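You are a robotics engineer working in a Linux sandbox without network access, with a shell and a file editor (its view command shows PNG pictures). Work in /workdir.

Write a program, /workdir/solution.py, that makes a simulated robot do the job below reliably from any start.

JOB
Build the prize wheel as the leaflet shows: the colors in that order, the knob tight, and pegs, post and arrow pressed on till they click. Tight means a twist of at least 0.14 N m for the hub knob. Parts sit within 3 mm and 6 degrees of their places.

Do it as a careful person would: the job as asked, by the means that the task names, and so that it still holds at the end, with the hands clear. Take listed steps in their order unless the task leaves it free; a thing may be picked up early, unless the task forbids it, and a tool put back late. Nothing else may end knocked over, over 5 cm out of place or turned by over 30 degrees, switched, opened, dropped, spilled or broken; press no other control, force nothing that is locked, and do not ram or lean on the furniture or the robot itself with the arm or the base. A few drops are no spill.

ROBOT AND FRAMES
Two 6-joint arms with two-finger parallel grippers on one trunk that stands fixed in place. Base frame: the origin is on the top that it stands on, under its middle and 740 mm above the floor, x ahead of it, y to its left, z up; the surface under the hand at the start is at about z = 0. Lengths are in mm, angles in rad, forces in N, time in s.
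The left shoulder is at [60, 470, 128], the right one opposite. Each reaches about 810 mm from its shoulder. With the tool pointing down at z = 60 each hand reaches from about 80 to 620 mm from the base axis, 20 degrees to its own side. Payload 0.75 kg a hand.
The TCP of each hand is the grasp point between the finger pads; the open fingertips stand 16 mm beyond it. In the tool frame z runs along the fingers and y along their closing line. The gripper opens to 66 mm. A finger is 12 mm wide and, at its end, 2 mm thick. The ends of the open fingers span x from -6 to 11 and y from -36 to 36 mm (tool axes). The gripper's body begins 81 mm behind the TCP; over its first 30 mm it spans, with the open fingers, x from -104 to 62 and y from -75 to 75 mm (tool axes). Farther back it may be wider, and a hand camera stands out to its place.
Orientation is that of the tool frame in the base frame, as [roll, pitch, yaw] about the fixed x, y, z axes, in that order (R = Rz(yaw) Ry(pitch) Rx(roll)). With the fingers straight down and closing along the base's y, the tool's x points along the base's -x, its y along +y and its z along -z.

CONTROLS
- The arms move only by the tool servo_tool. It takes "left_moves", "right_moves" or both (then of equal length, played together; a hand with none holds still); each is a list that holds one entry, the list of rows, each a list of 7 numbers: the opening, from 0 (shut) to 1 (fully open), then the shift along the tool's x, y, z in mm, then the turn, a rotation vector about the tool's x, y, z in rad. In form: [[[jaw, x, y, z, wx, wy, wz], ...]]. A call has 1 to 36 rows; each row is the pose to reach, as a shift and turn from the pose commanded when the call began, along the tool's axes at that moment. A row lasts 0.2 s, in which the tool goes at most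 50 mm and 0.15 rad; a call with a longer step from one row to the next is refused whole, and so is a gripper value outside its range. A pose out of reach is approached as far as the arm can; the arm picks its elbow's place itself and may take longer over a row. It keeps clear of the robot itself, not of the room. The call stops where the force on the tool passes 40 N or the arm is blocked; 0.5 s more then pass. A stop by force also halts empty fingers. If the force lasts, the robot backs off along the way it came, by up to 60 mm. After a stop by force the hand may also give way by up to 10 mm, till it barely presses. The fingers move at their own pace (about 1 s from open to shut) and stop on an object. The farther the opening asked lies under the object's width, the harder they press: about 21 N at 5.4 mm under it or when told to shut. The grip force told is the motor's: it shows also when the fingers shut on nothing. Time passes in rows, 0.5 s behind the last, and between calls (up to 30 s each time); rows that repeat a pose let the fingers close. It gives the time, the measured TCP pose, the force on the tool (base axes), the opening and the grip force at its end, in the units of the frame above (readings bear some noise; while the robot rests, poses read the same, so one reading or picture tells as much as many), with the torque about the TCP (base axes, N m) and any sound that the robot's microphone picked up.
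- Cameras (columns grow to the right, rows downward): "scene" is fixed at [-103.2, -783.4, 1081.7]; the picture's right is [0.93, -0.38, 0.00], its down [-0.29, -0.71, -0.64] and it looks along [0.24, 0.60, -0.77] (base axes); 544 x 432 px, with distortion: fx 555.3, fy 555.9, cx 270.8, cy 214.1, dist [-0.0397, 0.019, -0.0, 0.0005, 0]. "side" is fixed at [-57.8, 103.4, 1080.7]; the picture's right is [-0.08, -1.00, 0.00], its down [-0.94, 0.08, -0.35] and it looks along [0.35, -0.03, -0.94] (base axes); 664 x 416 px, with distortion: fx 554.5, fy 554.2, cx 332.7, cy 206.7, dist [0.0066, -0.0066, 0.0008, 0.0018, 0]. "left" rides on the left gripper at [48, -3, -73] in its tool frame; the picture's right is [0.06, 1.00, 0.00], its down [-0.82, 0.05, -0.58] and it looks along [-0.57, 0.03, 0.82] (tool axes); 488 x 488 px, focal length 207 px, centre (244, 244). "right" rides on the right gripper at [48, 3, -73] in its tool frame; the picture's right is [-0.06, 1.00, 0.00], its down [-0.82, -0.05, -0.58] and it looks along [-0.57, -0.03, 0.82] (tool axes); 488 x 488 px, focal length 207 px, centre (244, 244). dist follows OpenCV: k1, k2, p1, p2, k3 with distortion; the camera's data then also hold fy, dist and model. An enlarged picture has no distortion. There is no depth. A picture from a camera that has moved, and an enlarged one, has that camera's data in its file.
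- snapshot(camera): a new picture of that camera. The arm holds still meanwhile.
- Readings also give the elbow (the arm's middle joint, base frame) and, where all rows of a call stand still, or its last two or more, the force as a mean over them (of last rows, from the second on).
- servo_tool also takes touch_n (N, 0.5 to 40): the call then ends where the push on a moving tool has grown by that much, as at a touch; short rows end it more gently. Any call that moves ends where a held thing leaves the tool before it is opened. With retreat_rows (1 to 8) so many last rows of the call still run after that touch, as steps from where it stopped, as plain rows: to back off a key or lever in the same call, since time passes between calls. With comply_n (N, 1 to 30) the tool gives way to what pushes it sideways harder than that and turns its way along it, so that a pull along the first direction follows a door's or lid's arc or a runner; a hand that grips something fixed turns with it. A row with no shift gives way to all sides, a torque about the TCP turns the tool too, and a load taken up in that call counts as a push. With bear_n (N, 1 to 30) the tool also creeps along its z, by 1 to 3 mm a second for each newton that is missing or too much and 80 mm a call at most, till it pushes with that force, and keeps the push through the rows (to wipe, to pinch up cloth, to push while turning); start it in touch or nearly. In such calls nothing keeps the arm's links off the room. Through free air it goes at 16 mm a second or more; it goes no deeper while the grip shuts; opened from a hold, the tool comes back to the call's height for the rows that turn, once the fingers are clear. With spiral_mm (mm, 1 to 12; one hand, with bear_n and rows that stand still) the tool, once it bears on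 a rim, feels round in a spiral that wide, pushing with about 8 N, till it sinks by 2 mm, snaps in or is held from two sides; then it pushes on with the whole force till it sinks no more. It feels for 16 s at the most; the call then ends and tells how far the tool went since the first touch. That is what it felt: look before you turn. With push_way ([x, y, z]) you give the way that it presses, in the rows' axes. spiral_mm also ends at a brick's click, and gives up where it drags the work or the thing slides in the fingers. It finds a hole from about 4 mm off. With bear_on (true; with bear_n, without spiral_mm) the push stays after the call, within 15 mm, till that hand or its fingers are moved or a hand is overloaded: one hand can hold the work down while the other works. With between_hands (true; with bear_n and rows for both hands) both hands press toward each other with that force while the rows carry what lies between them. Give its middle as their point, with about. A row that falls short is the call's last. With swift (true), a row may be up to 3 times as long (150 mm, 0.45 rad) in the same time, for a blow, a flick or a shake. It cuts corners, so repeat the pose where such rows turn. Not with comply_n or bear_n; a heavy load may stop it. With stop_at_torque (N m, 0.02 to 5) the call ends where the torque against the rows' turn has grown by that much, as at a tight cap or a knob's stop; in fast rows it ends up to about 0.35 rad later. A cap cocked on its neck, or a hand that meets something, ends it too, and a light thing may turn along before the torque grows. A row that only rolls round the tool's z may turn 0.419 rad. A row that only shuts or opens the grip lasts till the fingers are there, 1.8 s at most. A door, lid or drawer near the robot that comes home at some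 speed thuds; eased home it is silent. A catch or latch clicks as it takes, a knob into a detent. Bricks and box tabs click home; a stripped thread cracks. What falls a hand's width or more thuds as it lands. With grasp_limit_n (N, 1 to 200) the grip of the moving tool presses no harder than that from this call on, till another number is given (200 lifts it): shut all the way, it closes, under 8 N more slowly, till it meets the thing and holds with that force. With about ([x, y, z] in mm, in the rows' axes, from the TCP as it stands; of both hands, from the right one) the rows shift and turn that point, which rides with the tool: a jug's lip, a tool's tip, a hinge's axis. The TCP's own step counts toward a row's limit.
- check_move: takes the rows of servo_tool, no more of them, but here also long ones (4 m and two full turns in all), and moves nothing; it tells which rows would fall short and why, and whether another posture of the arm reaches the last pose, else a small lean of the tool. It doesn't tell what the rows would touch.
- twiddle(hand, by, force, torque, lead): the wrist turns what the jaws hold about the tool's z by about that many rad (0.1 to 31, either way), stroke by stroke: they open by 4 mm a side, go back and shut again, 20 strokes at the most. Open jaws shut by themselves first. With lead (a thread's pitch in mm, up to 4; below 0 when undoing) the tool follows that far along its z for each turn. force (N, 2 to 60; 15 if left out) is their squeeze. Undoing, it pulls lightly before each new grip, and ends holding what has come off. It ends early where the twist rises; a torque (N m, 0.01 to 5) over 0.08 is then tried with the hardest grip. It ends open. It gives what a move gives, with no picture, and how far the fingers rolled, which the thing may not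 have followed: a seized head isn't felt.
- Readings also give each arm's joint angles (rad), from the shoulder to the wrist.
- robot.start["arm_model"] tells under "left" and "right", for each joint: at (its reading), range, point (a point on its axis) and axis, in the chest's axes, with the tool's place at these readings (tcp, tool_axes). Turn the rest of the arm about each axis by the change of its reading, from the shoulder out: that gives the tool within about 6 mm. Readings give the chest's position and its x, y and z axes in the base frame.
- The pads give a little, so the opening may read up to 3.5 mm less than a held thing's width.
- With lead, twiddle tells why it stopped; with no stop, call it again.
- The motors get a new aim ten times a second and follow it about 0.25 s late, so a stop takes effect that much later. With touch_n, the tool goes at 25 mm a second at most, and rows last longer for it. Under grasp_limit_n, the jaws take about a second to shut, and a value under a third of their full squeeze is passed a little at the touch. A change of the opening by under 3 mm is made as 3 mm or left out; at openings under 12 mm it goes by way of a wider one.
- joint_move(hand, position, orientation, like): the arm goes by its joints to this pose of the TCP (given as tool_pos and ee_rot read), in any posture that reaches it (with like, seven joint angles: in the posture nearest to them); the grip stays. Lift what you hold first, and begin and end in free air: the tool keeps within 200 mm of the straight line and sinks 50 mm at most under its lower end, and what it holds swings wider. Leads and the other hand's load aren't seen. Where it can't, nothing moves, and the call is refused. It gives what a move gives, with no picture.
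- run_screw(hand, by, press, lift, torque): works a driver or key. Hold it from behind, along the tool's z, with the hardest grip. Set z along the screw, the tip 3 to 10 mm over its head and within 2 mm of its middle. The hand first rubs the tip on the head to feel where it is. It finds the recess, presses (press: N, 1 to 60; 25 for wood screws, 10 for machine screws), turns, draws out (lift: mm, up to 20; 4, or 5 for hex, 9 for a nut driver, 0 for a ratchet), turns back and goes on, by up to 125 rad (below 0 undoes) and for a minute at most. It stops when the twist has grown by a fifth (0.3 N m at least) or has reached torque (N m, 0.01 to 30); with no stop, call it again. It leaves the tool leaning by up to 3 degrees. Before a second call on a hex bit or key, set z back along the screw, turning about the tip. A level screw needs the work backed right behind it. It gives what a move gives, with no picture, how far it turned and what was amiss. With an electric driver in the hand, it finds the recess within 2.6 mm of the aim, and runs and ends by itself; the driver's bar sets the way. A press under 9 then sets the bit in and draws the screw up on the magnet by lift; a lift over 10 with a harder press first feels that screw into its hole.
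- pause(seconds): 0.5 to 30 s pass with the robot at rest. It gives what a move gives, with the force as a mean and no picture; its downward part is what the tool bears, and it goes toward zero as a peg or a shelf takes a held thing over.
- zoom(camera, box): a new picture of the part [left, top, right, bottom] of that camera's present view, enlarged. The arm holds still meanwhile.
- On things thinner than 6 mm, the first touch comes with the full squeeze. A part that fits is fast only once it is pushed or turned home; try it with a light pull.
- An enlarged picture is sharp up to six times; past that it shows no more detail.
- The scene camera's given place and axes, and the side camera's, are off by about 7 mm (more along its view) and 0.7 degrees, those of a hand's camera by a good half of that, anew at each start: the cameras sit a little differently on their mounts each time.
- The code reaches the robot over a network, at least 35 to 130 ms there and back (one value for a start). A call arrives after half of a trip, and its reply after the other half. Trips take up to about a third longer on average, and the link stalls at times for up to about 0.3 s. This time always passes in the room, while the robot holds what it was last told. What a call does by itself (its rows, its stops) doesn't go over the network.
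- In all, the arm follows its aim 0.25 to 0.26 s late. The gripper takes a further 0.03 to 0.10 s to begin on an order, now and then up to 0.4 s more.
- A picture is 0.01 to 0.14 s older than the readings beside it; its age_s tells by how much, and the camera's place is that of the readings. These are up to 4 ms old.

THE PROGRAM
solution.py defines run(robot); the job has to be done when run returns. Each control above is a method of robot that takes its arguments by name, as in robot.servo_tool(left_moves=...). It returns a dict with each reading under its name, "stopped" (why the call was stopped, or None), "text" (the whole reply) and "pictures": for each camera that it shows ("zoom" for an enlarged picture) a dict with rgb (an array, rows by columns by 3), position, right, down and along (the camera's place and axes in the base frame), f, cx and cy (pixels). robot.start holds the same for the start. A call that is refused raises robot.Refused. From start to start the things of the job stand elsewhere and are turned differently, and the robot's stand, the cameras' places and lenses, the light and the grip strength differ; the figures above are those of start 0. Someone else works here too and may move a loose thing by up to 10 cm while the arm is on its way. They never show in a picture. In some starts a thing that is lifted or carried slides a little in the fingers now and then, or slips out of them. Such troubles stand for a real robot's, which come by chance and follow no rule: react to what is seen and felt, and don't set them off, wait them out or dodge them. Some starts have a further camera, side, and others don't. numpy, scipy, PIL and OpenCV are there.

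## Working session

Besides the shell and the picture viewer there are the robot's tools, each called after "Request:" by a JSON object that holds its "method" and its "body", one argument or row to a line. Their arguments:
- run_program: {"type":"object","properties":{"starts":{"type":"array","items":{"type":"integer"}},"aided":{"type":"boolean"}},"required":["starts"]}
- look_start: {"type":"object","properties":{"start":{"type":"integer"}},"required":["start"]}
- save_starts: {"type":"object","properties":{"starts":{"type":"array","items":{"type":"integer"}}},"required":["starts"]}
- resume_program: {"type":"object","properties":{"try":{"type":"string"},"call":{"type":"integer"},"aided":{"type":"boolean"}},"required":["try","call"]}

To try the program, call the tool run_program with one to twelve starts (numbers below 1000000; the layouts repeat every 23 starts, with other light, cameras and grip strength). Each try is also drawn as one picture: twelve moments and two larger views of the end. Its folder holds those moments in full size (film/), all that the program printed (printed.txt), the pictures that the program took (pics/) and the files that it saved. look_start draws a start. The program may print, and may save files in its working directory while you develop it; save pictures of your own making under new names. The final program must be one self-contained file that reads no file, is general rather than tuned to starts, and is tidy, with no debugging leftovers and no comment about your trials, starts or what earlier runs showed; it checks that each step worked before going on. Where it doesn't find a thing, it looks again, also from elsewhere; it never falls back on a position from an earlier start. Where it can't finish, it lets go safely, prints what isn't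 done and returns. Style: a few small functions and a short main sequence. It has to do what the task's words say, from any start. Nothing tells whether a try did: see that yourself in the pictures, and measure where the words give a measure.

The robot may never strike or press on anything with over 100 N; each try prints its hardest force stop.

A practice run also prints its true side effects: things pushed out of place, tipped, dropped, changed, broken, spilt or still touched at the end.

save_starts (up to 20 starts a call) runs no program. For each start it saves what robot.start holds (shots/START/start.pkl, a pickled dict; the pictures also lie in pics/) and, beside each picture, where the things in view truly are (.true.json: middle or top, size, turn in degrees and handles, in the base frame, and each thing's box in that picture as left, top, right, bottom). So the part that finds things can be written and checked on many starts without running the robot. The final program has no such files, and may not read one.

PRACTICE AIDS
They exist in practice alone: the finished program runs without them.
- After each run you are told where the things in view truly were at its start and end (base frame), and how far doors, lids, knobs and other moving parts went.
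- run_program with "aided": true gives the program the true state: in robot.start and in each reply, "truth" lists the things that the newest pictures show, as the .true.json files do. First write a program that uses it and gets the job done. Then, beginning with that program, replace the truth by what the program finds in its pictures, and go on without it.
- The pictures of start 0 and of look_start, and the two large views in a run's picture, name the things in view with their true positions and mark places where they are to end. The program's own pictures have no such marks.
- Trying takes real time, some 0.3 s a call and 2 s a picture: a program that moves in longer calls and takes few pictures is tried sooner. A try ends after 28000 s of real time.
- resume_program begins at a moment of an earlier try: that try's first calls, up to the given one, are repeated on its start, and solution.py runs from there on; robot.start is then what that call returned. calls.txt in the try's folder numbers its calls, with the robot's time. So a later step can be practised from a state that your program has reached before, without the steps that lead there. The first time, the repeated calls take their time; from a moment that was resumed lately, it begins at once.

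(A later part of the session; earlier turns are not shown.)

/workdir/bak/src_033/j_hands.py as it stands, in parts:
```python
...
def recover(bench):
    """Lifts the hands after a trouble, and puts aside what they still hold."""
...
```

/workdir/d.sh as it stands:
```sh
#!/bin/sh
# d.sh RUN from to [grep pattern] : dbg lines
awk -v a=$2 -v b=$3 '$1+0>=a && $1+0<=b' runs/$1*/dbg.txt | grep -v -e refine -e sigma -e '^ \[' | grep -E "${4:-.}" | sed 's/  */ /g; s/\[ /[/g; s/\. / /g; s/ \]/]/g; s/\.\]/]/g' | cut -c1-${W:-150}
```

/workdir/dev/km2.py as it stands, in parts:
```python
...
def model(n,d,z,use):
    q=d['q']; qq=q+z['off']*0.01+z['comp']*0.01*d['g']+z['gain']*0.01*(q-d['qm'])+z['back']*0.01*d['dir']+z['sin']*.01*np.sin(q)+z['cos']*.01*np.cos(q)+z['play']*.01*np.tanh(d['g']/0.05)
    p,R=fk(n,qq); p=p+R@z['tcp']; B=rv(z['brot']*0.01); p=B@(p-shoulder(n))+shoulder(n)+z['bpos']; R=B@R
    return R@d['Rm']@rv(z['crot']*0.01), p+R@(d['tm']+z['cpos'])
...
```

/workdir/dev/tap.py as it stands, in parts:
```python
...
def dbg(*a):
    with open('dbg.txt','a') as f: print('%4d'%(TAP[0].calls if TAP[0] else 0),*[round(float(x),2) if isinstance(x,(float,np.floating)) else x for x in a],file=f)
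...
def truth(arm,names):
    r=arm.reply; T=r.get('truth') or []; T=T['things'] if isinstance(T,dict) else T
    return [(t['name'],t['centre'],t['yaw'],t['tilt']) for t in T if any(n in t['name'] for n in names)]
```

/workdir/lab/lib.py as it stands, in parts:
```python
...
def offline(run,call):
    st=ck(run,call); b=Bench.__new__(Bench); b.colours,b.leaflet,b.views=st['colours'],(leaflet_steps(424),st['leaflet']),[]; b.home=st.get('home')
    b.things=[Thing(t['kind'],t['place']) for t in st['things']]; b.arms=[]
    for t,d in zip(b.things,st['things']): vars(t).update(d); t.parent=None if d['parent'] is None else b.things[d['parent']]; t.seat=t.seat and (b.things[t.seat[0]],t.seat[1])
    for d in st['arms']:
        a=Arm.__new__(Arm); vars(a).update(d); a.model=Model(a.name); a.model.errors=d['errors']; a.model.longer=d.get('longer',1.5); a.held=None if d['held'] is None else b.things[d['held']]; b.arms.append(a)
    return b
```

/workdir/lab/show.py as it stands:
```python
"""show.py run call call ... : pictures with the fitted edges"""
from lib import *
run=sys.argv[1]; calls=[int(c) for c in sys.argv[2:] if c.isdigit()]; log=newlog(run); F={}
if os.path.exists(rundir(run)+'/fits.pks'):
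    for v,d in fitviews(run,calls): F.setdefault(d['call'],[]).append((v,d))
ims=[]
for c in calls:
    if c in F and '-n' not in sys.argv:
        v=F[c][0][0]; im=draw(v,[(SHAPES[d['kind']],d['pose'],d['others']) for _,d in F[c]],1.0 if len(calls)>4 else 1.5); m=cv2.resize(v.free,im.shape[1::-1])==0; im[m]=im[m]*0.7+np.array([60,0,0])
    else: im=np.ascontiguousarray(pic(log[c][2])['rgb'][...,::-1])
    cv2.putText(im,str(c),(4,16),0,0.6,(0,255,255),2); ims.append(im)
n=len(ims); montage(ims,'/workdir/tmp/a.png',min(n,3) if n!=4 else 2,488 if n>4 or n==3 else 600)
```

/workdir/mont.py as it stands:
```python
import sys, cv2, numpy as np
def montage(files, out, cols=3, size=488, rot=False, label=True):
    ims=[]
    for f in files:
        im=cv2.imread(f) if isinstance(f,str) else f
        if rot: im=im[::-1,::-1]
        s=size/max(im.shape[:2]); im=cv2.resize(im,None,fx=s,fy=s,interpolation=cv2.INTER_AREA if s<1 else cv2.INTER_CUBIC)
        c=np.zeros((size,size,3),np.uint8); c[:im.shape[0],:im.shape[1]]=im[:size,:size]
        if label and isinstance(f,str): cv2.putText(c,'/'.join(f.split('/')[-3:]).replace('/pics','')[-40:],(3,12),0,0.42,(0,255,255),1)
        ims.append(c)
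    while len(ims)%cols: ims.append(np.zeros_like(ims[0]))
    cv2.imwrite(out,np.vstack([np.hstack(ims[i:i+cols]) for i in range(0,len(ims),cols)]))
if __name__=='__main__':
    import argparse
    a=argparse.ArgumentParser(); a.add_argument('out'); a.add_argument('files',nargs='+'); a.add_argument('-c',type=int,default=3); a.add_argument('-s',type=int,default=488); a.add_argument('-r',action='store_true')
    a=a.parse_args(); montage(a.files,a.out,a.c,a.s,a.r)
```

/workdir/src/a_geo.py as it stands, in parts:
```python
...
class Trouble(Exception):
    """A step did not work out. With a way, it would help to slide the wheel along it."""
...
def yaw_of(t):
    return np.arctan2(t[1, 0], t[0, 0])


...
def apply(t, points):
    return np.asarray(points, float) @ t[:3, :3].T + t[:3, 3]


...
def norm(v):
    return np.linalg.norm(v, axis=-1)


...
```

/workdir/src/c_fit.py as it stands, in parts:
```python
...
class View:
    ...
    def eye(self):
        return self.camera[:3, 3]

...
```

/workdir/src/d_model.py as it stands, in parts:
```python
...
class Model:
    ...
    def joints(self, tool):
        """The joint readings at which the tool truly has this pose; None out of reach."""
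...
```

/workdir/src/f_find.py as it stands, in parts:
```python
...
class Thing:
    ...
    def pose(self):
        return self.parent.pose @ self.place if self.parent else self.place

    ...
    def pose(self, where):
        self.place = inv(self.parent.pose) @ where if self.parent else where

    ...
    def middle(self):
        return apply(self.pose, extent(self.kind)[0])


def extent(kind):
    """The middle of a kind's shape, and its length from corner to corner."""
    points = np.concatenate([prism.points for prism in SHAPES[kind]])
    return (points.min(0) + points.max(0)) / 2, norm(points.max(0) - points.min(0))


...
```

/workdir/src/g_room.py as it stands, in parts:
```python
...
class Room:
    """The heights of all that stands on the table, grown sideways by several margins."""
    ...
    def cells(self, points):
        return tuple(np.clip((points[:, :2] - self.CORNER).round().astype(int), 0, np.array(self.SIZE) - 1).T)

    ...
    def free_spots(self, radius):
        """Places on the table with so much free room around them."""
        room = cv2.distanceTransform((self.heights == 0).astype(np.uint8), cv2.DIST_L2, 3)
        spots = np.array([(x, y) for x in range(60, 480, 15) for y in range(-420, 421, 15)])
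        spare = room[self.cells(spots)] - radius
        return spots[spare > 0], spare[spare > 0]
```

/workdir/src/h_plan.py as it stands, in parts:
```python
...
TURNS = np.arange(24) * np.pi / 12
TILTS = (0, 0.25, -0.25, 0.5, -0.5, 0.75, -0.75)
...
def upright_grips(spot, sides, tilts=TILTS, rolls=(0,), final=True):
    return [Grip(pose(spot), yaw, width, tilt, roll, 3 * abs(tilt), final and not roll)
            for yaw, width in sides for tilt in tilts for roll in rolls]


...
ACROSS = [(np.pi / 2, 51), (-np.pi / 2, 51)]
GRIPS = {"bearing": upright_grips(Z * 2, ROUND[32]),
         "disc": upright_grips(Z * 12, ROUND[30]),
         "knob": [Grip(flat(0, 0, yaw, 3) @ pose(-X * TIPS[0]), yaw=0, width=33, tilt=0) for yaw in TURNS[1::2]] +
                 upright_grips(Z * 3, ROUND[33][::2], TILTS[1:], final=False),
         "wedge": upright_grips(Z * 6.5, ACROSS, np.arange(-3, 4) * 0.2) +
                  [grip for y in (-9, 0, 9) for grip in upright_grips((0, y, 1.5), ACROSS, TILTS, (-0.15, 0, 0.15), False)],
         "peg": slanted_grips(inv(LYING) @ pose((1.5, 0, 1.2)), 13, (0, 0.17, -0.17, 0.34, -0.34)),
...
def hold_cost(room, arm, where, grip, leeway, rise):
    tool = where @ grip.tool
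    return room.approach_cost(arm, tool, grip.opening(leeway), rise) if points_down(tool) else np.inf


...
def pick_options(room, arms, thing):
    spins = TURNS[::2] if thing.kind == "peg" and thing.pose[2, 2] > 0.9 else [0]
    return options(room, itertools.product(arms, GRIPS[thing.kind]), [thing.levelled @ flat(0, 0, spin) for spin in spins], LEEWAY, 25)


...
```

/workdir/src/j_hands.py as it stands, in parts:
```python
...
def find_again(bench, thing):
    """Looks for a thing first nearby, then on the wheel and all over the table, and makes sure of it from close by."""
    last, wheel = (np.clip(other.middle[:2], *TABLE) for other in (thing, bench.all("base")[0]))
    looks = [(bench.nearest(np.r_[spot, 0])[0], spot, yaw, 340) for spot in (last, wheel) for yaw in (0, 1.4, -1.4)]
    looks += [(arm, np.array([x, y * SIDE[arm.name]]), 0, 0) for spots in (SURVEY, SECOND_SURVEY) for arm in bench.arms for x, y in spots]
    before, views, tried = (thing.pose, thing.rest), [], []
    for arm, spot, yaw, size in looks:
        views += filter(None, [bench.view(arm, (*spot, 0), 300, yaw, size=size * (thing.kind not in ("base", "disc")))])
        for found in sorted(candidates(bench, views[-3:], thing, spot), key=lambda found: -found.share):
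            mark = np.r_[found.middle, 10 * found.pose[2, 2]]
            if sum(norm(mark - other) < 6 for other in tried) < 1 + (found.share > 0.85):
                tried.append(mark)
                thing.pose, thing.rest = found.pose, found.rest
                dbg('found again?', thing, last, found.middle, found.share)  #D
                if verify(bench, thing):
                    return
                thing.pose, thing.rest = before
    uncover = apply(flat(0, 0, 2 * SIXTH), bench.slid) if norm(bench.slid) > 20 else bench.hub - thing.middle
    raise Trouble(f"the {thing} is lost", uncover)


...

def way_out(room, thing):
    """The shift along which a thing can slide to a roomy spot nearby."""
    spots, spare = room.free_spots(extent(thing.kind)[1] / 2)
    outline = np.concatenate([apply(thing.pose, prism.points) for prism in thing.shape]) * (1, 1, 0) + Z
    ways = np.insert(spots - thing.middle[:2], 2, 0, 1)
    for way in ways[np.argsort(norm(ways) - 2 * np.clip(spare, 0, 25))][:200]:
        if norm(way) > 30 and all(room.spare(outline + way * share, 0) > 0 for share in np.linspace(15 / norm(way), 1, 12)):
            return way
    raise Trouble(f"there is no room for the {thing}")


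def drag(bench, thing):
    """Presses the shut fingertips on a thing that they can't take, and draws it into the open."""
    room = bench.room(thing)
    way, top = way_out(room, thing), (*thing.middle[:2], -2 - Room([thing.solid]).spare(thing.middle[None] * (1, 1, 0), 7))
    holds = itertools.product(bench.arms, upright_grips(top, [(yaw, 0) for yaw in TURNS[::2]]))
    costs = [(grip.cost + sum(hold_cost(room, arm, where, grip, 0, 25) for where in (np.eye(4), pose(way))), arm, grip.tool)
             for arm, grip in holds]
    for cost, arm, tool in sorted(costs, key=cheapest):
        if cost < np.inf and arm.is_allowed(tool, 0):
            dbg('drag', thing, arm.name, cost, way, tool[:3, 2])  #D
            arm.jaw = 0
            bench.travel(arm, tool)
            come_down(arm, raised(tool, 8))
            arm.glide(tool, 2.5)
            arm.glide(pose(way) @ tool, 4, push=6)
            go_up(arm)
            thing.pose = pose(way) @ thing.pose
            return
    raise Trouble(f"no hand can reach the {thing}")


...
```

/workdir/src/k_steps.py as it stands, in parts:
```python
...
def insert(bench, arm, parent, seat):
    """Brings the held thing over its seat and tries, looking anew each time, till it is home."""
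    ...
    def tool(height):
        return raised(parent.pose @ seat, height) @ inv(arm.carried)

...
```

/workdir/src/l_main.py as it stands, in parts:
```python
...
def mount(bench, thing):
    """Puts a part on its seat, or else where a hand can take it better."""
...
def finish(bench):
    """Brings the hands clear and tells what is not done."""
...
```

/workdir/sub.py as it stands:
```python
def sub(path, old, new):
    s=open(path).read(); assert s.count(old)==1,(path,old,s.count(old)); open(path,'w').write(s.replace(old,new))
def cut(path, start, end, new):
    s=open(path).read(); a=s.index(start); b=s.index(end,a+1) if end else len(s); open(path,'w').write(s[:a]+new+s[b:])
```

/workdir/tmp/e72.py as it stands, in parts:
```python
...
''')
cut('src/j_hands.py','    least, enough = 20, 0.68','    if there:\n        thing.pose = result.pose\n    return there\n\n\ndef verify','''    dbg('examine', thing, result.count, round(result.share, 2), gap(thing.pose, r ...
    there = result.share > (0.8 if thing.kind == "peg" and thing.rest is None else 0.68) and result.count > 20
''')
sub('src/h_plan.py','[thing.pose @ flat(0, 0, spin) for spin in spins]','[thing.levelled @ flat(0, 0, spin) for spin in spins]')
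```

```bash
cd /workdir && grep -H "plan yellow\|drag yellow" runs/*_start{10,33,56,79,102}/dbg.txt | cut -c1-150; W=200 ./d.sh 053_start102 498 517; grep -n "check_move" runs/053_start102/calls.txt | head; cat > lab/w1.py <<'E'
from lib import *
b=offline('053_start102',498)
t=[t for t in b.things if t.colour=='yellow'][0]
print(t.middle,yaw_of(t.pose))
room=b.room(t)
P=pick_options(room,b.arms,t)
for (a,g),(c,w) in sorted(P.items(),key=lambda kv:kv[1][0]+kv[0][1].cost):
    i=GRIPS['wedge'].index(g); j=i-14
    print(a.name,i,'y',(-9,0,9)[j//42],'side',j%42//21,'tilt',TILTS[j%21//3],'roll',(-0.15,0,0.15)[j%3],round(c,2),round(g.cost,2),(w@g.tool)[:3,2],a.model.joints(w@g.tool))
E
cd lab && python3 w1.py
```

```text
runs/038_start33/dbg.txt: 585 plan yellow wedge right 139 9.8 ('RELAY', array([ 360.05, -420.  ]))
runs/038_start33/dbg.txt: 801 plan yellow wedge right 101 6.1 ('RELAY', array([ 465.  , -420.05]))
runs/038_start33/dbg.txt: 819 plan yellow wedge right 3 0.6 
runs/042_start56/dbg.txt: 623 drag yellow wedge right 1.53 [26.88 53.75  0.  ] [-0.   -0.48 -0.88]
runs/042_start56/dbg.txt: 738 plan yellow wedge right 4 1.7 
runs/043_start79/dbg.txt: 587 plan yellow wedge right 139 9.7 ('RELAY', array([ 375.05, -360.  ]))
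runs/043_start79/dbg.txt: 695 plan yellow wedge right 98 5.5 ('RELAY', array([ 345.02, -285.04]))
runs/043_start79/dbg.txt: 715 plan yellow wedge right 3 0.6 
runs/052_start102/dbg.txt: 544 drag yellow wedge right 1.53 [26.33 55.21  0.  ] [-0.   -0.48 -0.88]
runs/052_start102/dbg.txt: 653 plan yellow wedge right 3 1.1 
runs/053_start102/dbg.txt: 504 plan yellow wedge right 139 9.7 ('RELAY', array([ 360.05, -345.  ]))
 498 locate disc 385 0.9 [-0.01 0.03 0.58 -0 0 -0]
 498 seat blue wedge 128 0.98 [1.31 -0.18 -1.37 0.01 -0 -0.01] True
 498 CHECKPOINT blue wedge cpu 190
 504 plan yellow wedge right 139 9.7 ('RELAY', array([360.05, -345]))
 506 examine yellow wedge 158 0.89 [1.07 -0.32 0.26 -0.01 -0 -0]
 509 examine yellow wedge 251 0.96 [0.45 -0.56 0.72 0 0 -0.01]
 512 hover 2 3.45 [-0.02 -0.49 0.11]
 514 sink [-0.41 1.22 0.22]
 515 grip 50.4 33.4
 516 TEXT servo_tool stopped in row 10 (right hand): the held thing left the tool; the commanded pose is now the measured one
 517 TROUBLE the right arm stopped in row 10 (right hand): the held thing left the tool; the commanded pose is now the measured one
 517 CHECKPOINT trouble cpu 192
99:99 315.0 s check_move
100:100 315.0 s check_move
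101:101 315.1 s check_move
102:102 315.2 s check_move
103:103 315.3 s check_move
104:104 315.4 s check_move
105:105 315.4 s check_move
106:106 315.5 s check_move
107:107 315.6 s check_move
108:108 315.7 s check_move
[  32.995 -339.761    7.062] 1.3471268864698842
right 139 y 9 side 1 tilt -0.75 roll 0.15 1.99 3.15 [ 0.64  -0.258 -0.723] [ 2.317  0.115  2.454 -0.384  1.275  2.652]
right 107 y 9 side 0 tilt 0.5 roll -0.15 2.92 2.4 [ 0.438 -0.234 -0.868] [ 2.206 -0.048  2.532 -0.307  1.124 -0.628]
right 101 y 9 side 0 tilt 0.25 roll -0.15 4.0 1.65 [ 0.209 -0.196 -0.958] [ 2.025 -0.215  2.618 -0.188  0.995 -0.865]
right 108 y 9 side 0 tilt 0.5 roll 0 4.41 1.5 [ 0.467 -0.106 -0.878] [ 2.305 -0.09   2.595 -0.387  1.056 -0.428]
right 133 y 9 side 1 tilt -0.5 roll 0.15 4.22 2.4 [ 0.438 -0.234 -0.868] [ 2.186 -0.072  2.543 -0.316  1.133  2.497]
right 138 y 9 side 1 tilt -0.75 roll 0 5.83 2.25 [ 0.665 -0.151 -0.732] [ 2.398  0.094  2.503 -0.438  1.223  2.839]grep: runs/*_start10/dbg.txt: No such file or directory
```

```bash
cd /workdir && cat > tmp/e73.py <<'E'
from sub import *
sub('src/h_plan.py','''                  [grip for y in (-9, 0, 9) for grip in upright_grips((0, y, 1.5), ACROSS, TILTS, (-0.15, 0, 0.15), False)],''',
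'''                  [grip for y in (-9, 0, 9) for tilts, rolls in ((TILTS, (0,)), (TILTS[:3], (-0.15, 0.15)))
                   for grip in upright_grips((0, y, 1.5), ACROSS, tilts, rolls, False)],''')
cut('src/j_hands.py','def way_out(room, thing):','    for cost, arm, tool in sorted(costs','''def way_out(room, thing):
    """The shift along which a thing can slide to a roomy spot nearby, out of what it lies under and into nothing else."""
    spots, spare = room.free_spots(extent(thing.kind)[1] / 2)
    outline = np.concatenate([apply(thing.pose, prism.points) for prism in thing.shape])
    depths = cv2.distanceTransform((room.heights > 0).astype(np.uint8), cv2.DIST_L2, 3)
    ways = np.insert(spots - thing.middle[:2], 2, 0, 1)
    for way in ways[np.argsort(norm(ways) - 2 * np.clip(spare, 0, 25) + 1000 * (norm(ways) < 30))][:200]:
        overlaps = [depths[room.cells(outline + way * share)].sum() for share in (0, *np.linspace(15 / norm(way), 1, 12))]
        if np.diff(overlaps).max() <= 0:
            return way
    raise Trouble(f"there is no room for the {thing}")


def drag(bench, thing):
    """Presses the shut fingertips on a thing that they can't take, on its middle if they can, and draws it into the open."""
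    room, own, costs = bench.room(thing), Room([thing.solid]), []
    way = way_out(room, thing)
    for share in (0, 0.2):
        spot = thing.middle * (1, 1, 0) + way / norm(way) * share * extent(thing.kind)[1]
        grips = upright_grips(spot - Z * (2 + own.spare(spot[None], 7)), [(yaw, 0) for yaw in TURNS[::2]])
        costs += [(grip.cost + 30 * share + sum(hold_cost(room, arm, where, grip, 0, 25) for where in (np.eye(4), pose(way))), arm, grip.tool)
                  for arm in bench.arms for grip in grips]
''')
sub('src/j_hands.py','''    raise Trouble(f"the {thing} is lost", uncover)''','''    raise Trouble(f"the {thing} is lost", uncover if norm(last - wheel) < 300 else None)''')
E
PYTHONPATH=. python3 tmp/e73.py && sed -n '/^def way_out/,/^def free_hands/p' src/j_hands.py && cat > lab/w2.py <<'E'
from lib import *
import time
b=offline('053_start111',382)
t=[t for t in b.things if t.colour=='orange'][0]
print(t.middle,yaw_of(t.pose))
room=b.room(t); own=Room([t.solid]); t0=time.time()
way=way_out(room,t); print(way)
for share in (0,0.2):
    spot = t.middle * (1, 1, 0) + way / norm(way) * share * extent(t.kind)[1]
    grips = upright_grips(spot - Z * (2 + own.spare(spot[None], 7)), [(yaw, 0) for yaw in TURNS[::2]])
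    c=[(g.cost + 30 * share + sum(hold_cost(room, arm, where, g, 0, 25) for where in (np.eye(4), pose(way))), arm.name, g.tool[:3,2],g.tool[:3,0]) for arm in b.arms for g in grips]
    print(spot,own.spare(spot[None], 7),own.spare(spot[None], 0)); [print('  ',x) for x in sorted(c,key=cheapest)[:5]]
print(time.time()-t0)
E
cd lab && python3 w2.py; cat ../resume.sh ../dev/go.py
```

```text
def way_out(room, thing):
    """The shift along which a thing can slide to a roomy spot nearby, out of what it lies under and into nothing else."""
    spots, spare = room.free_spots(extent(thing.kind)[1] / 2)
    outline = np.concatenate([apply(thing.pose, prism.points) for prism in thing.shape])
    depths = cv2.distanceTransform((room.heights > 0).astype(np.uint8), cv2.DIST_L2, 3)
    ways = np.insert(spots - thing.middle[:2], 2, 0, 1)
    for way in ways[np.argsort(norm(ways) - 2 * np.clip(spare, 0, 25) + 1000 * (norm(ways) < 30))][:200]:
        overlaps = [depths[room.cells(outline + way * share)].sum() for share in (0, *np.linspace(15 / norm(way), 1, 12))]
        if np.diff(overlaps).max() <= 0:
            return way
    raise Trouble(f"there is no room for the {thing}")


def drag(bench, thing):
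    """Presses the shut fingertips on a thing that they can't take, on its middle if they can, and draws it into the open."""
    room, own, costs = bench.room(thing), Room([thing.solid]), []
    way = way_out(room, thing)
    for share in (0, 0.2):
        spot = thing.middle * (1, 1, 0) + way / norm(way) * share * extent(thing.kind)[1]
        grips = upright_grips(spot - Z * (2 + own.spare(spot[None], 7)), [(yaw, 0) for yaw in TURNS[::2]])
        costs += [(grip.cost + 30 * share + sum(hold_cost(room, arm, where, grip, 0, 25) for where in (np.eye(4), pose(way))), arm, grip.tool)
                  for arm in bench.arms for grip in grips]
    for cost, arm, tool in sorted(costs, key=cheapest):
        if cost < np.inf and arm.is_allowed(tool, 0):
            dbg('drag', thing, arm.name, cost, way, tool[:3, 2])  #D
            arm.jaw = 0
            bench.travel(arm, tool)
            come_down(arm, raised(tool, 8))
            arm.glide(tool, 2.5)
            arm.glide(pose(way) @ tool, 4, push=6)
            go_up(arm)
            thing.pose = pose(way) @ thing.pose
            return
    raise Trouble(f"no hand can reach the {thing}")


def free_hands(bench):
[  1.183 -52.287   6.883] -2.958678356638716
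[  58.817 -157.713    0.   ]
[  1.183 -52.287   0.   ] -14.0 -14.0
   (inf, 'left', array([ 0.,  0., -1.]), array([-1.,  0., -0.]))
   (inf, 'left', array([-0.247,  0.   , -0.969]), array([-0.969,  0.   ,  0.247]))
   (inf, 'left', array([ 0.247,  0.   , -0.969]), array([-0.969,  0.   , -0.247]))
   (inf, 'left', array([-0.479,  0.   , -0.878]), array([-0.878,  0.   ,  0.479]))
   (inf, 'left', array([ 0.479,  0.   , -0.878]), array([-0.878,  0.   , -0.479]))
[  7.914 -70.335   0.   ] -14.0 -14.0
   (np.float64(10.53551947282395), 'right', array([ 0.59 ,  0.341, -0.732]), array([0.634, 0.366, 0.682]))
   (inf, 'left', array([ 0.,  0., -1.]), array([-1.,  0., -0.]))
   (inf, 'left', array([-0.247,  0.   , -0.969]), array([-0.969,  0.   ,  0.247]))
   (inf, 'left', array([ 0.247,  0.   , -0.969]), array([-0.969,  0.   , -0.247]))
   (inf, 'left', array([-0.479,  0.   , -0.878]), array([-0.878,  0.   ,  0.479]))
0.6538777351379395
#!/bin/sh
# usage: resume.sh run_dir call dev_file : builds solution.py that restores the checkpoint (dev_file defines go(bench))
python3 - "$@" <<'PY'
import sys,base64,glob
d=sorted(glob.glob('/workdir/runs/%s*'%sys.argv[1]))[0]
open('/workdir/tmp/res.py','w').write('BLOB=%r\ndef run(robot):\n    go(restore(robot,BLOB))\n'%base64.b64encode(open('%s/ck_%s.pkl'%(d,sys.argv[2]),'rb').read()))
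print(d.split('/')[-1])
PY
./build.sh dev/tap.py $3 tmp/res.py
def go(bench):
    try: build(bench)
    except Trouble as trouble: print("not finished:", trouble)
    finish(bench)
```

```bash
cd /workdir && cat > lab/w2.py <<'E'
from lib import *
import time
b=offline('053_start111',382)
t=[t for t in b.things if t.colour=='orange'][0]
for things in ('all','few'):
  if things=='few': b.things=[x for x in b.things if x is t or x.kind!='wedge']
  room=b.room(t); own=Room([t.solid]); t0=time.time()
  way=way_out(room,t); print(way)
  for share in (0.2,0.28):
    spot = t.middle * (1, 1, 0) + way / norm(way) * share * extent(t.kind)[1]
    grips = upright_grips(spot - Z * (2 + own.spare(spot[None], 7)), [(yaw, 0) for yaw in TURNS[::2]])
    c=[([round(hold_cost(room, arm, where, g, 0, 25),1) for where in (np.eye(4), pose(way*50/norm(way)), pose(way))], arm.name, g.tool[:3,2],g.tool[:3,0]) for arm in b.arms for g in grips]
    print(spot,own.spare(spot[None], 7),own.spare(spot[None], 0)); [print('  ',x) for x in sorted(c,key=lambda x:x[0][0])[:9]]
E
cd lab && python3 w2.py
```

```text
[  58.817 -157.713    0.   ]
[  7.914 -70.335   0.   ] -14.0 -14.0
   ([np.float64(1.4), np.float64(0.4), np.float64(0.9)], 'right', array([ 0.59 ,  0.341, -0.732]), array([0.634, 0.366, 0.682]))
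   ([np.float64(1.5), inf, inf], 'right', array([-0.59 ,  0.341, -0.732]), array([-0.634,  0.366,  0.682]))
   ([np.float64(2.1), np.float64(1.1), inf], 'right', array([ 0.341,  0.59 , -0.732]), array([-0.366, -0.634, -0.682]))
   ([np.float64(2.4), np.float64(2.5), inf], 'right', array([-0.341,  0.59 , -0.732]), array([-0.366,  0.634,  0.682]))
   ([np.float64(2.6), np.float64(1.6), inf], 'right', array([-0.24 ,  0.415, -0.878]), array([-0.439,  0.76 ,  0.479]))
   ([np.float64(3.4), np.float64(2.5), inf], 'right', array([-0.341,  0.59 , -0.732]), array([ 0.366, -0.634, -0.682]))
   ([np.float64(3.8), np.float64(1.3), inf], 'right', array([-0.682,  0.   , -0.732]), array([-0.732,  0.   ,  0.682]))
   ([np.float64(3.9), np.float64(7.0), inf], 'left', array([-0.682,  0.   , -0.732]), array([-0.732,  0.   ,  0.682]))
   ([inf, inf, inf], 'left', array([ 0.,  0., -1.]), array([-1.,  0., -0.]))
[ 10.606 -77.555   0.   ] -14.0 -14.0
   ([np.float64(0.4), np.float64(0.4), np.float64(1.0)], 'right', array([ 0.59 ,  0.341, -0.732]), array([0.634, 0.366, 0.682]))
   ([np.float64(1.3), np.float64(0.3), np.float64(0.7)], 'right', array([ 0.415,  0.24 , -0.878]), array([0.76 , 0.439, 0.479]))
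   ([np.float64(1.5), np.float64(0.5), np.float64(0.7)], 'right', array([-0.415,  0.24 , -0.878]), array([-0.76 ,  0.439,  0.479]))
   ([np.float64(1.5), inf, inf], 'right', array([-0.59 ,  0.341, -0.732]), array([-0.634,  0.366,  0.682]))
   ([np.float64(1.6), np.float64(0.6), np.float64(1.0)], 'right', array([-0.59 ,  0.341, -0.732]), array([ 0.634, -0.366, -0.682]))
   ([np.float64(1.8), np.float64(1.3), inf], 'right', array([-0.682,  0.   , -0.732]), array([-0.732,  0.   ,  0.682]))
   ([np.float64(1.9), inf, inf], 'left', array([-0.682,  0.   , -0.732]), array([-0.732,  0.   ,  0.682]))
   ([np.float64(2.0), np.float64(1.2), inf], 'right', array([ 0.24 ,  0.415, -0.878]), array([0.439, 0.76 , 0.479]))
   ([np.float64(2.1), np.float64(1.2), inf], 'right', array([ 0.341,  0.59 , -0.732]), array([-0.366, -0.634, -0.682]))
[ 58.817 -52.713   0.   ]
[ 15.528 -65.143   0.   ] -14.0 -14.0
   ([np.float64(1.9), np.float64(0.4), np.float64(0.4)], 'right', array([-0.59 ,  0.341, -0.732]), array([-0.634,  0.366,  0.682]))
   ([np.float64(2.6), np.float64(1.4), np.float64(1.6)], 'right', array([ 0.341,  0.59 , -0.732]), array([-0.366, -0.634, -0.682]))
   ([np.float64(2.7), np.float64(1.7), np.float64(1.3)], 'right', array([-0.341,  0.59 , -0.732]), array([-0.366,  0.634,  0.682]))
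   ([np.float64(3.7), np.float64(1.7), np.float64(1.4)], 'right', array([-0.341,  0.59 , -0.732]), array([ 0.366, -0.634, -0.682]))
   ([np.float64(3.8), inf, inf], 'right', array([-0.682,  0.   , -0.732]), array([-0.732,  0.   ,  0.682]))
   ([np.float64(3.9), inf, inf], 'left', array([-0.682,  0.   , -0.732]), array([-0.732,  0.   ,  0.682]))
   ([np.float64(3.9), np.float64(0.4), inf], 'right', array([ 0.59 ,  0.341, -0.732]), array([0.634, 0.366, 0.682]))
   ([inf, inf, np.float64(4.1)], 'left', array([ 0.,  0., -1.]), array([-1.,  0., -0.]))
   ([inf, np.float64(1.1), np.float64(5.4)], 'left', array([-0.247,  0.   , -0.969]), array([-0.969,  0.   ,  0.247]))
[ 21.265 -70.285   0.   ] -14.0 -14.0
   ([np.float64(1.4), np.float64(1.4), inf], 'right', array([ 0.59 ,  0.341, -0.732]), array([0.634, 0.366, 0.682]))
   ([np.float64(1.4), np.float64(0.4), np.float64(0.4)], 'right', array([-0.59 ,  0.341, -0.732]), array([-0.634,  0.366,  0.682]))
   ([np.float64(1.6), np.float64(0.6), np.float64(0.5)], 'right', array([-0.59 ,  0.341, -0.732]), array([ 0.634, -0.366, -0.682]))
   ([np.float64(2.1), np.float64(1.6), np.float64(1.3)], 'right', array([-0.341,  0.59 , -0.732]), array([-0.366,  0.634,  0.682]))
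   ([np.float64(2.2), np.float64(1.4), np.float64(1.8)], 'right', array([ 0.341,  0.59 , -0.732]), array([-0.366, -0.634, -0.682]))
   ([np.float64(2.5), np.float64(1.4), np.float64(1.3)], 'right', array([-0.24 ,  0.415, -0.878]), array([-0.439,  0.76 ,  0.479]))
   ([np.float64(3.1), np.float64(1.6), np.float64(1.4)], 'right', array([-0.341,  0.59 , -0.732]), array([ 0.366, -0.634, -0.682]))
   ([np.float64(3.8), np.float64(2.3), inf], 'left', array([-0.479,  0.   , -0.878]), array([-0.878,  0.   ,  0.479]))
   ([np.float64(3.8), np.float64(0.3), np.float64(0.3)], 'right', array([-0.479,  0.   , -0.878]), array([-0.878,  0.   ,  0.479]))
```

```bash
cd /workdir && cat > tmp/e74.py <<'E'
from sub import *
sub('src/j_hands.py','''        if np.diff(overlaps).max() <= 0:
            return way
''','''        if np.diff(overlaps).max() <= 0:
            return way * min(65 / norm(way), 1)
''')
sub('src/j_hands.py','''"""The shift along which a thing can slide to a roomy spot nearby, out of what it lies under and into nothing else."""''',
'''"""A short shift that slides a thing toward a roomy spot, out of what it lies under and into nothing else."""''')
sub('src/j_hands.py','''    for share in (0, 0.2):
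        spot''','''    for share in (0, 0.15, 0.25):
        spot''')
sub('src/j_hands.py','''        costs += [(grip.cost + 30 * share + sum(hold_cost(room, arm, where, grip, 0, 25) for where in (np.eye(4), pose(way))), arm, grip.tool)
                  for arm in bench.arms for grip in grips]''','''        costs += [(sum(hold_cost(room, arm, where, grip, 0, 25) for where in (np.eye(4), pose(way))) + grip.cost + 30 * share,
                   arm, grip.tool) for arm in bench.arms for grip in grips]''')
E
PYTHONPATH=. python3 tmp/e74.py && cat > dev/go_one.py <<'E'
def go(bench):
    thing=[t for t in bench.things if t.colour=='orange'][0]
    for _ in range(4):
        try:
            if not thing.parent: mount(bench, thing)
            dbg('truth', truth(bench.arms[1], ['orange']))
        except Trouble as trouble: recover(bench, thing, trouble)
    finish(bench)
E
./resume.sh 053_start111 382 dev/go_one.py
```

```text
053_start111
```

Request:
{"method": "resume_program", "body": {
  "try": "053_start111",
  "call": 382,
  "aided": true
}}

```text
start 111: the program ran to its end; ended at 948 s after 55 calls; force stops 0; side effects: none; picture: runs/054_start111/film.png
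truly, at the start (base frame, mm): wheel base middle [344.0, -30.0, 37.0], turned -178.0 degrees; thrust bearing middle [341.0, 486.0, 6.0], turned -79.0 degrees; prize wheel disc middle [352.0, 277.0, 15.0], turned -84.0 degrees; red wedge middle [167.0, -348.0, 7.0], turned -150.0 degrees; blue wedge middle [357.0, -184.0, 7.0], turned -163.0 degrees; yellow wedge middle [95.0, -112.0, 7.0], turned -115.0 degrees; purple wedge middle [507.0, -201.0, 7.0], turned 49.0 degrees; orange wedge middle [5.0, -108.0, 7.0], turned -84.0 degrees; green wedge middle [215.0, -220.0, 7.0], turned -108.0 degrees; wheel peg middle [9.0, 316.0, 7.0], turned 48.0 degrees; wheel peg middle [181.0, 153.0, 7.0], turned 83.0 degrees; wheel peg middle [418.0, 97.0, 7.0], turned 53.0 degrees; wheel peg middle [177.0, -28.0, 7.0], turned 102.0 degrees; wheel peg middle [219.0, 102.0, 7.0], turned -2.0 degrees; wheel peg middle [-36.0, -242.0, 7.0], turned -130.0 degrees; hub knob middle [159.0, 204.0, 11.0], turned 31.0 degrees
truly, at the end (base frame, mm): wheel base middle [344.0, -30.0, 37.0], turned -178.0 degrees; thrust bearing middle [382.0, -29.0, 24.0], turned 144.0 degrees; prize wheel disc middle [382.0, -29.0, 45.0], turned -59.0 degrees; red wedge middle [167.0, -348.0, 7.0], turned -150.0 degrees; blue wedge middle [329.0, 0.0, 44.0], turned -119.0 degrees; yellow wedge middle [95.0, -112.0, 7.0], turned -115.0 degrees; purple wedge middle [383.0, -89.0, 44.0], turned 1.0 degrees; orange wedge middle [434.0, -58.0, 44.0], turned 61.0 degrees; green wedge middle [215.0, -220.0, 7.0], turned -108.0 degrees; wheel peg middle [9.0, 316.0, 7.0], turned 48.0 degrees; wheel peg middle [181.0, 153.0, 7.0], turned 83.0 degrees; wheel peg middle [418.0, 97.0, 7.0], turned 53.0 degrees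; wheel peg middle [177.0, -28.0, 7.0], turned 102.0 degrees; wheel peg middle [219.0, 102.0, 7.0], turned -2.0 degrees; wheel peg middle [-36.0, -242.0, 7.0], turned -130.0 degrees; hub knob middle [382.0, -29.0, 72.0], turned -13.0 degrees
not done: 3 x wedge
not done: 6 x peg
not done: 1 x post
not done: 1 x arrow
```

```bash
cd /workdir && W=170 ./d.sh 054_start111 0 2000 | head -60; cd lab && python3 show.py 054_start111 $(grep -E "examine" ../runs/054_start111/dbg.txt | awk '{print $1}' | head -6)
```

```text
 384 examine orange wedge 143 0.7 [-0.07 -0.04 -0.05 0 -0 -0]
 384 drag orange wedge right 9.97 [22.74 -60.89 0] [0.59 0.34 -0.73]
 390 plan orange wedge right 31 8.7 ('RELAY', array([465 , -330.05]))
 394 examine orange wedge 225 1.0 [-2.86 3.47 -0.73 0 -0 0]
 397 examine orange wedge 226 1.0 [0.08 -0.04 0.53 -0.01 0 -0]
 399 hover 1 2.66 [0.02 -0.33 -0.1]
 401 sink [0.45 -0.68 -1.08]
 402 grip 50.8 32.7
 404 hold orange wedge 201 1.0 [0.16 0.04 0.03 0 -0 -0] 50.8 
 406 hold orange wedge 201 1.0 [0.23 0.05 0.09 0 -0 -0] 50.8 
 410 truth [('orange wedge', [466.0, -326.0, 7.0], 1.0, 0)]
 410 plan orange wedge right 2 1.3 
 412 examine orange wedge 199 0.97 [0.29 -0.04 0.15 0 -0 0]
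 415 examine orange wedge 208 0.95 [-0.5 -0.34 -0.5 -0 0 0]
 417 hover 1 2.18 [0.72 0.28 0.15]
 419 sink [-0.71 -0.43 -1.77]
 420 grip 50.0 33.0
 422 hold orange wedge 173 0.89 [0.06 -0.35 0.05 -0 0 -0] 50.0 
 424 hold orange wedge 186 0.95 [0.1 -0.38 -0.05 -0 0 -0] 50.0 
 425 locate disc 250 0.94 [0.2 -0.61 0.91 -0 -0 -0]
 427 hold orange wedge 187 0.96 [0.07 -0.28 0.02 -0 0 -0] 50.0 
 428 locate disc 457 0.93 [0.01 0 0.45 0 0 0]
 431 hover 2 2.0 [-0.13 -0.03 -0.01]
 432 dip [-0.21 0.56 3.31] [1.7, 0.8, 4.6]
 433 dip [0.14 -0.14 -0.96] [-5.8, -6.2, 3.1]
 433 down [0.14 -0.14 -0.96] [-5.8, -6.2, 3.1]
 436 locate disc 344 0.87 [-0.1 0.25 1.18 -0 0 -0.01]
 436 seat orange wedge 125 0.98 [0.89 -0.71 -0.32 -0.01 -0 0] True
 436 truth [('orange wedge', [434.0, -58.0, 44.0], 61.0, 0)]
 436 truth [('orange wedge', [434.0, -58.0, 44.0], 61.0, 0)]
 436 truth [('orange wedge', [434.0, -58.0, 44.0], 61.0, 0)]
```

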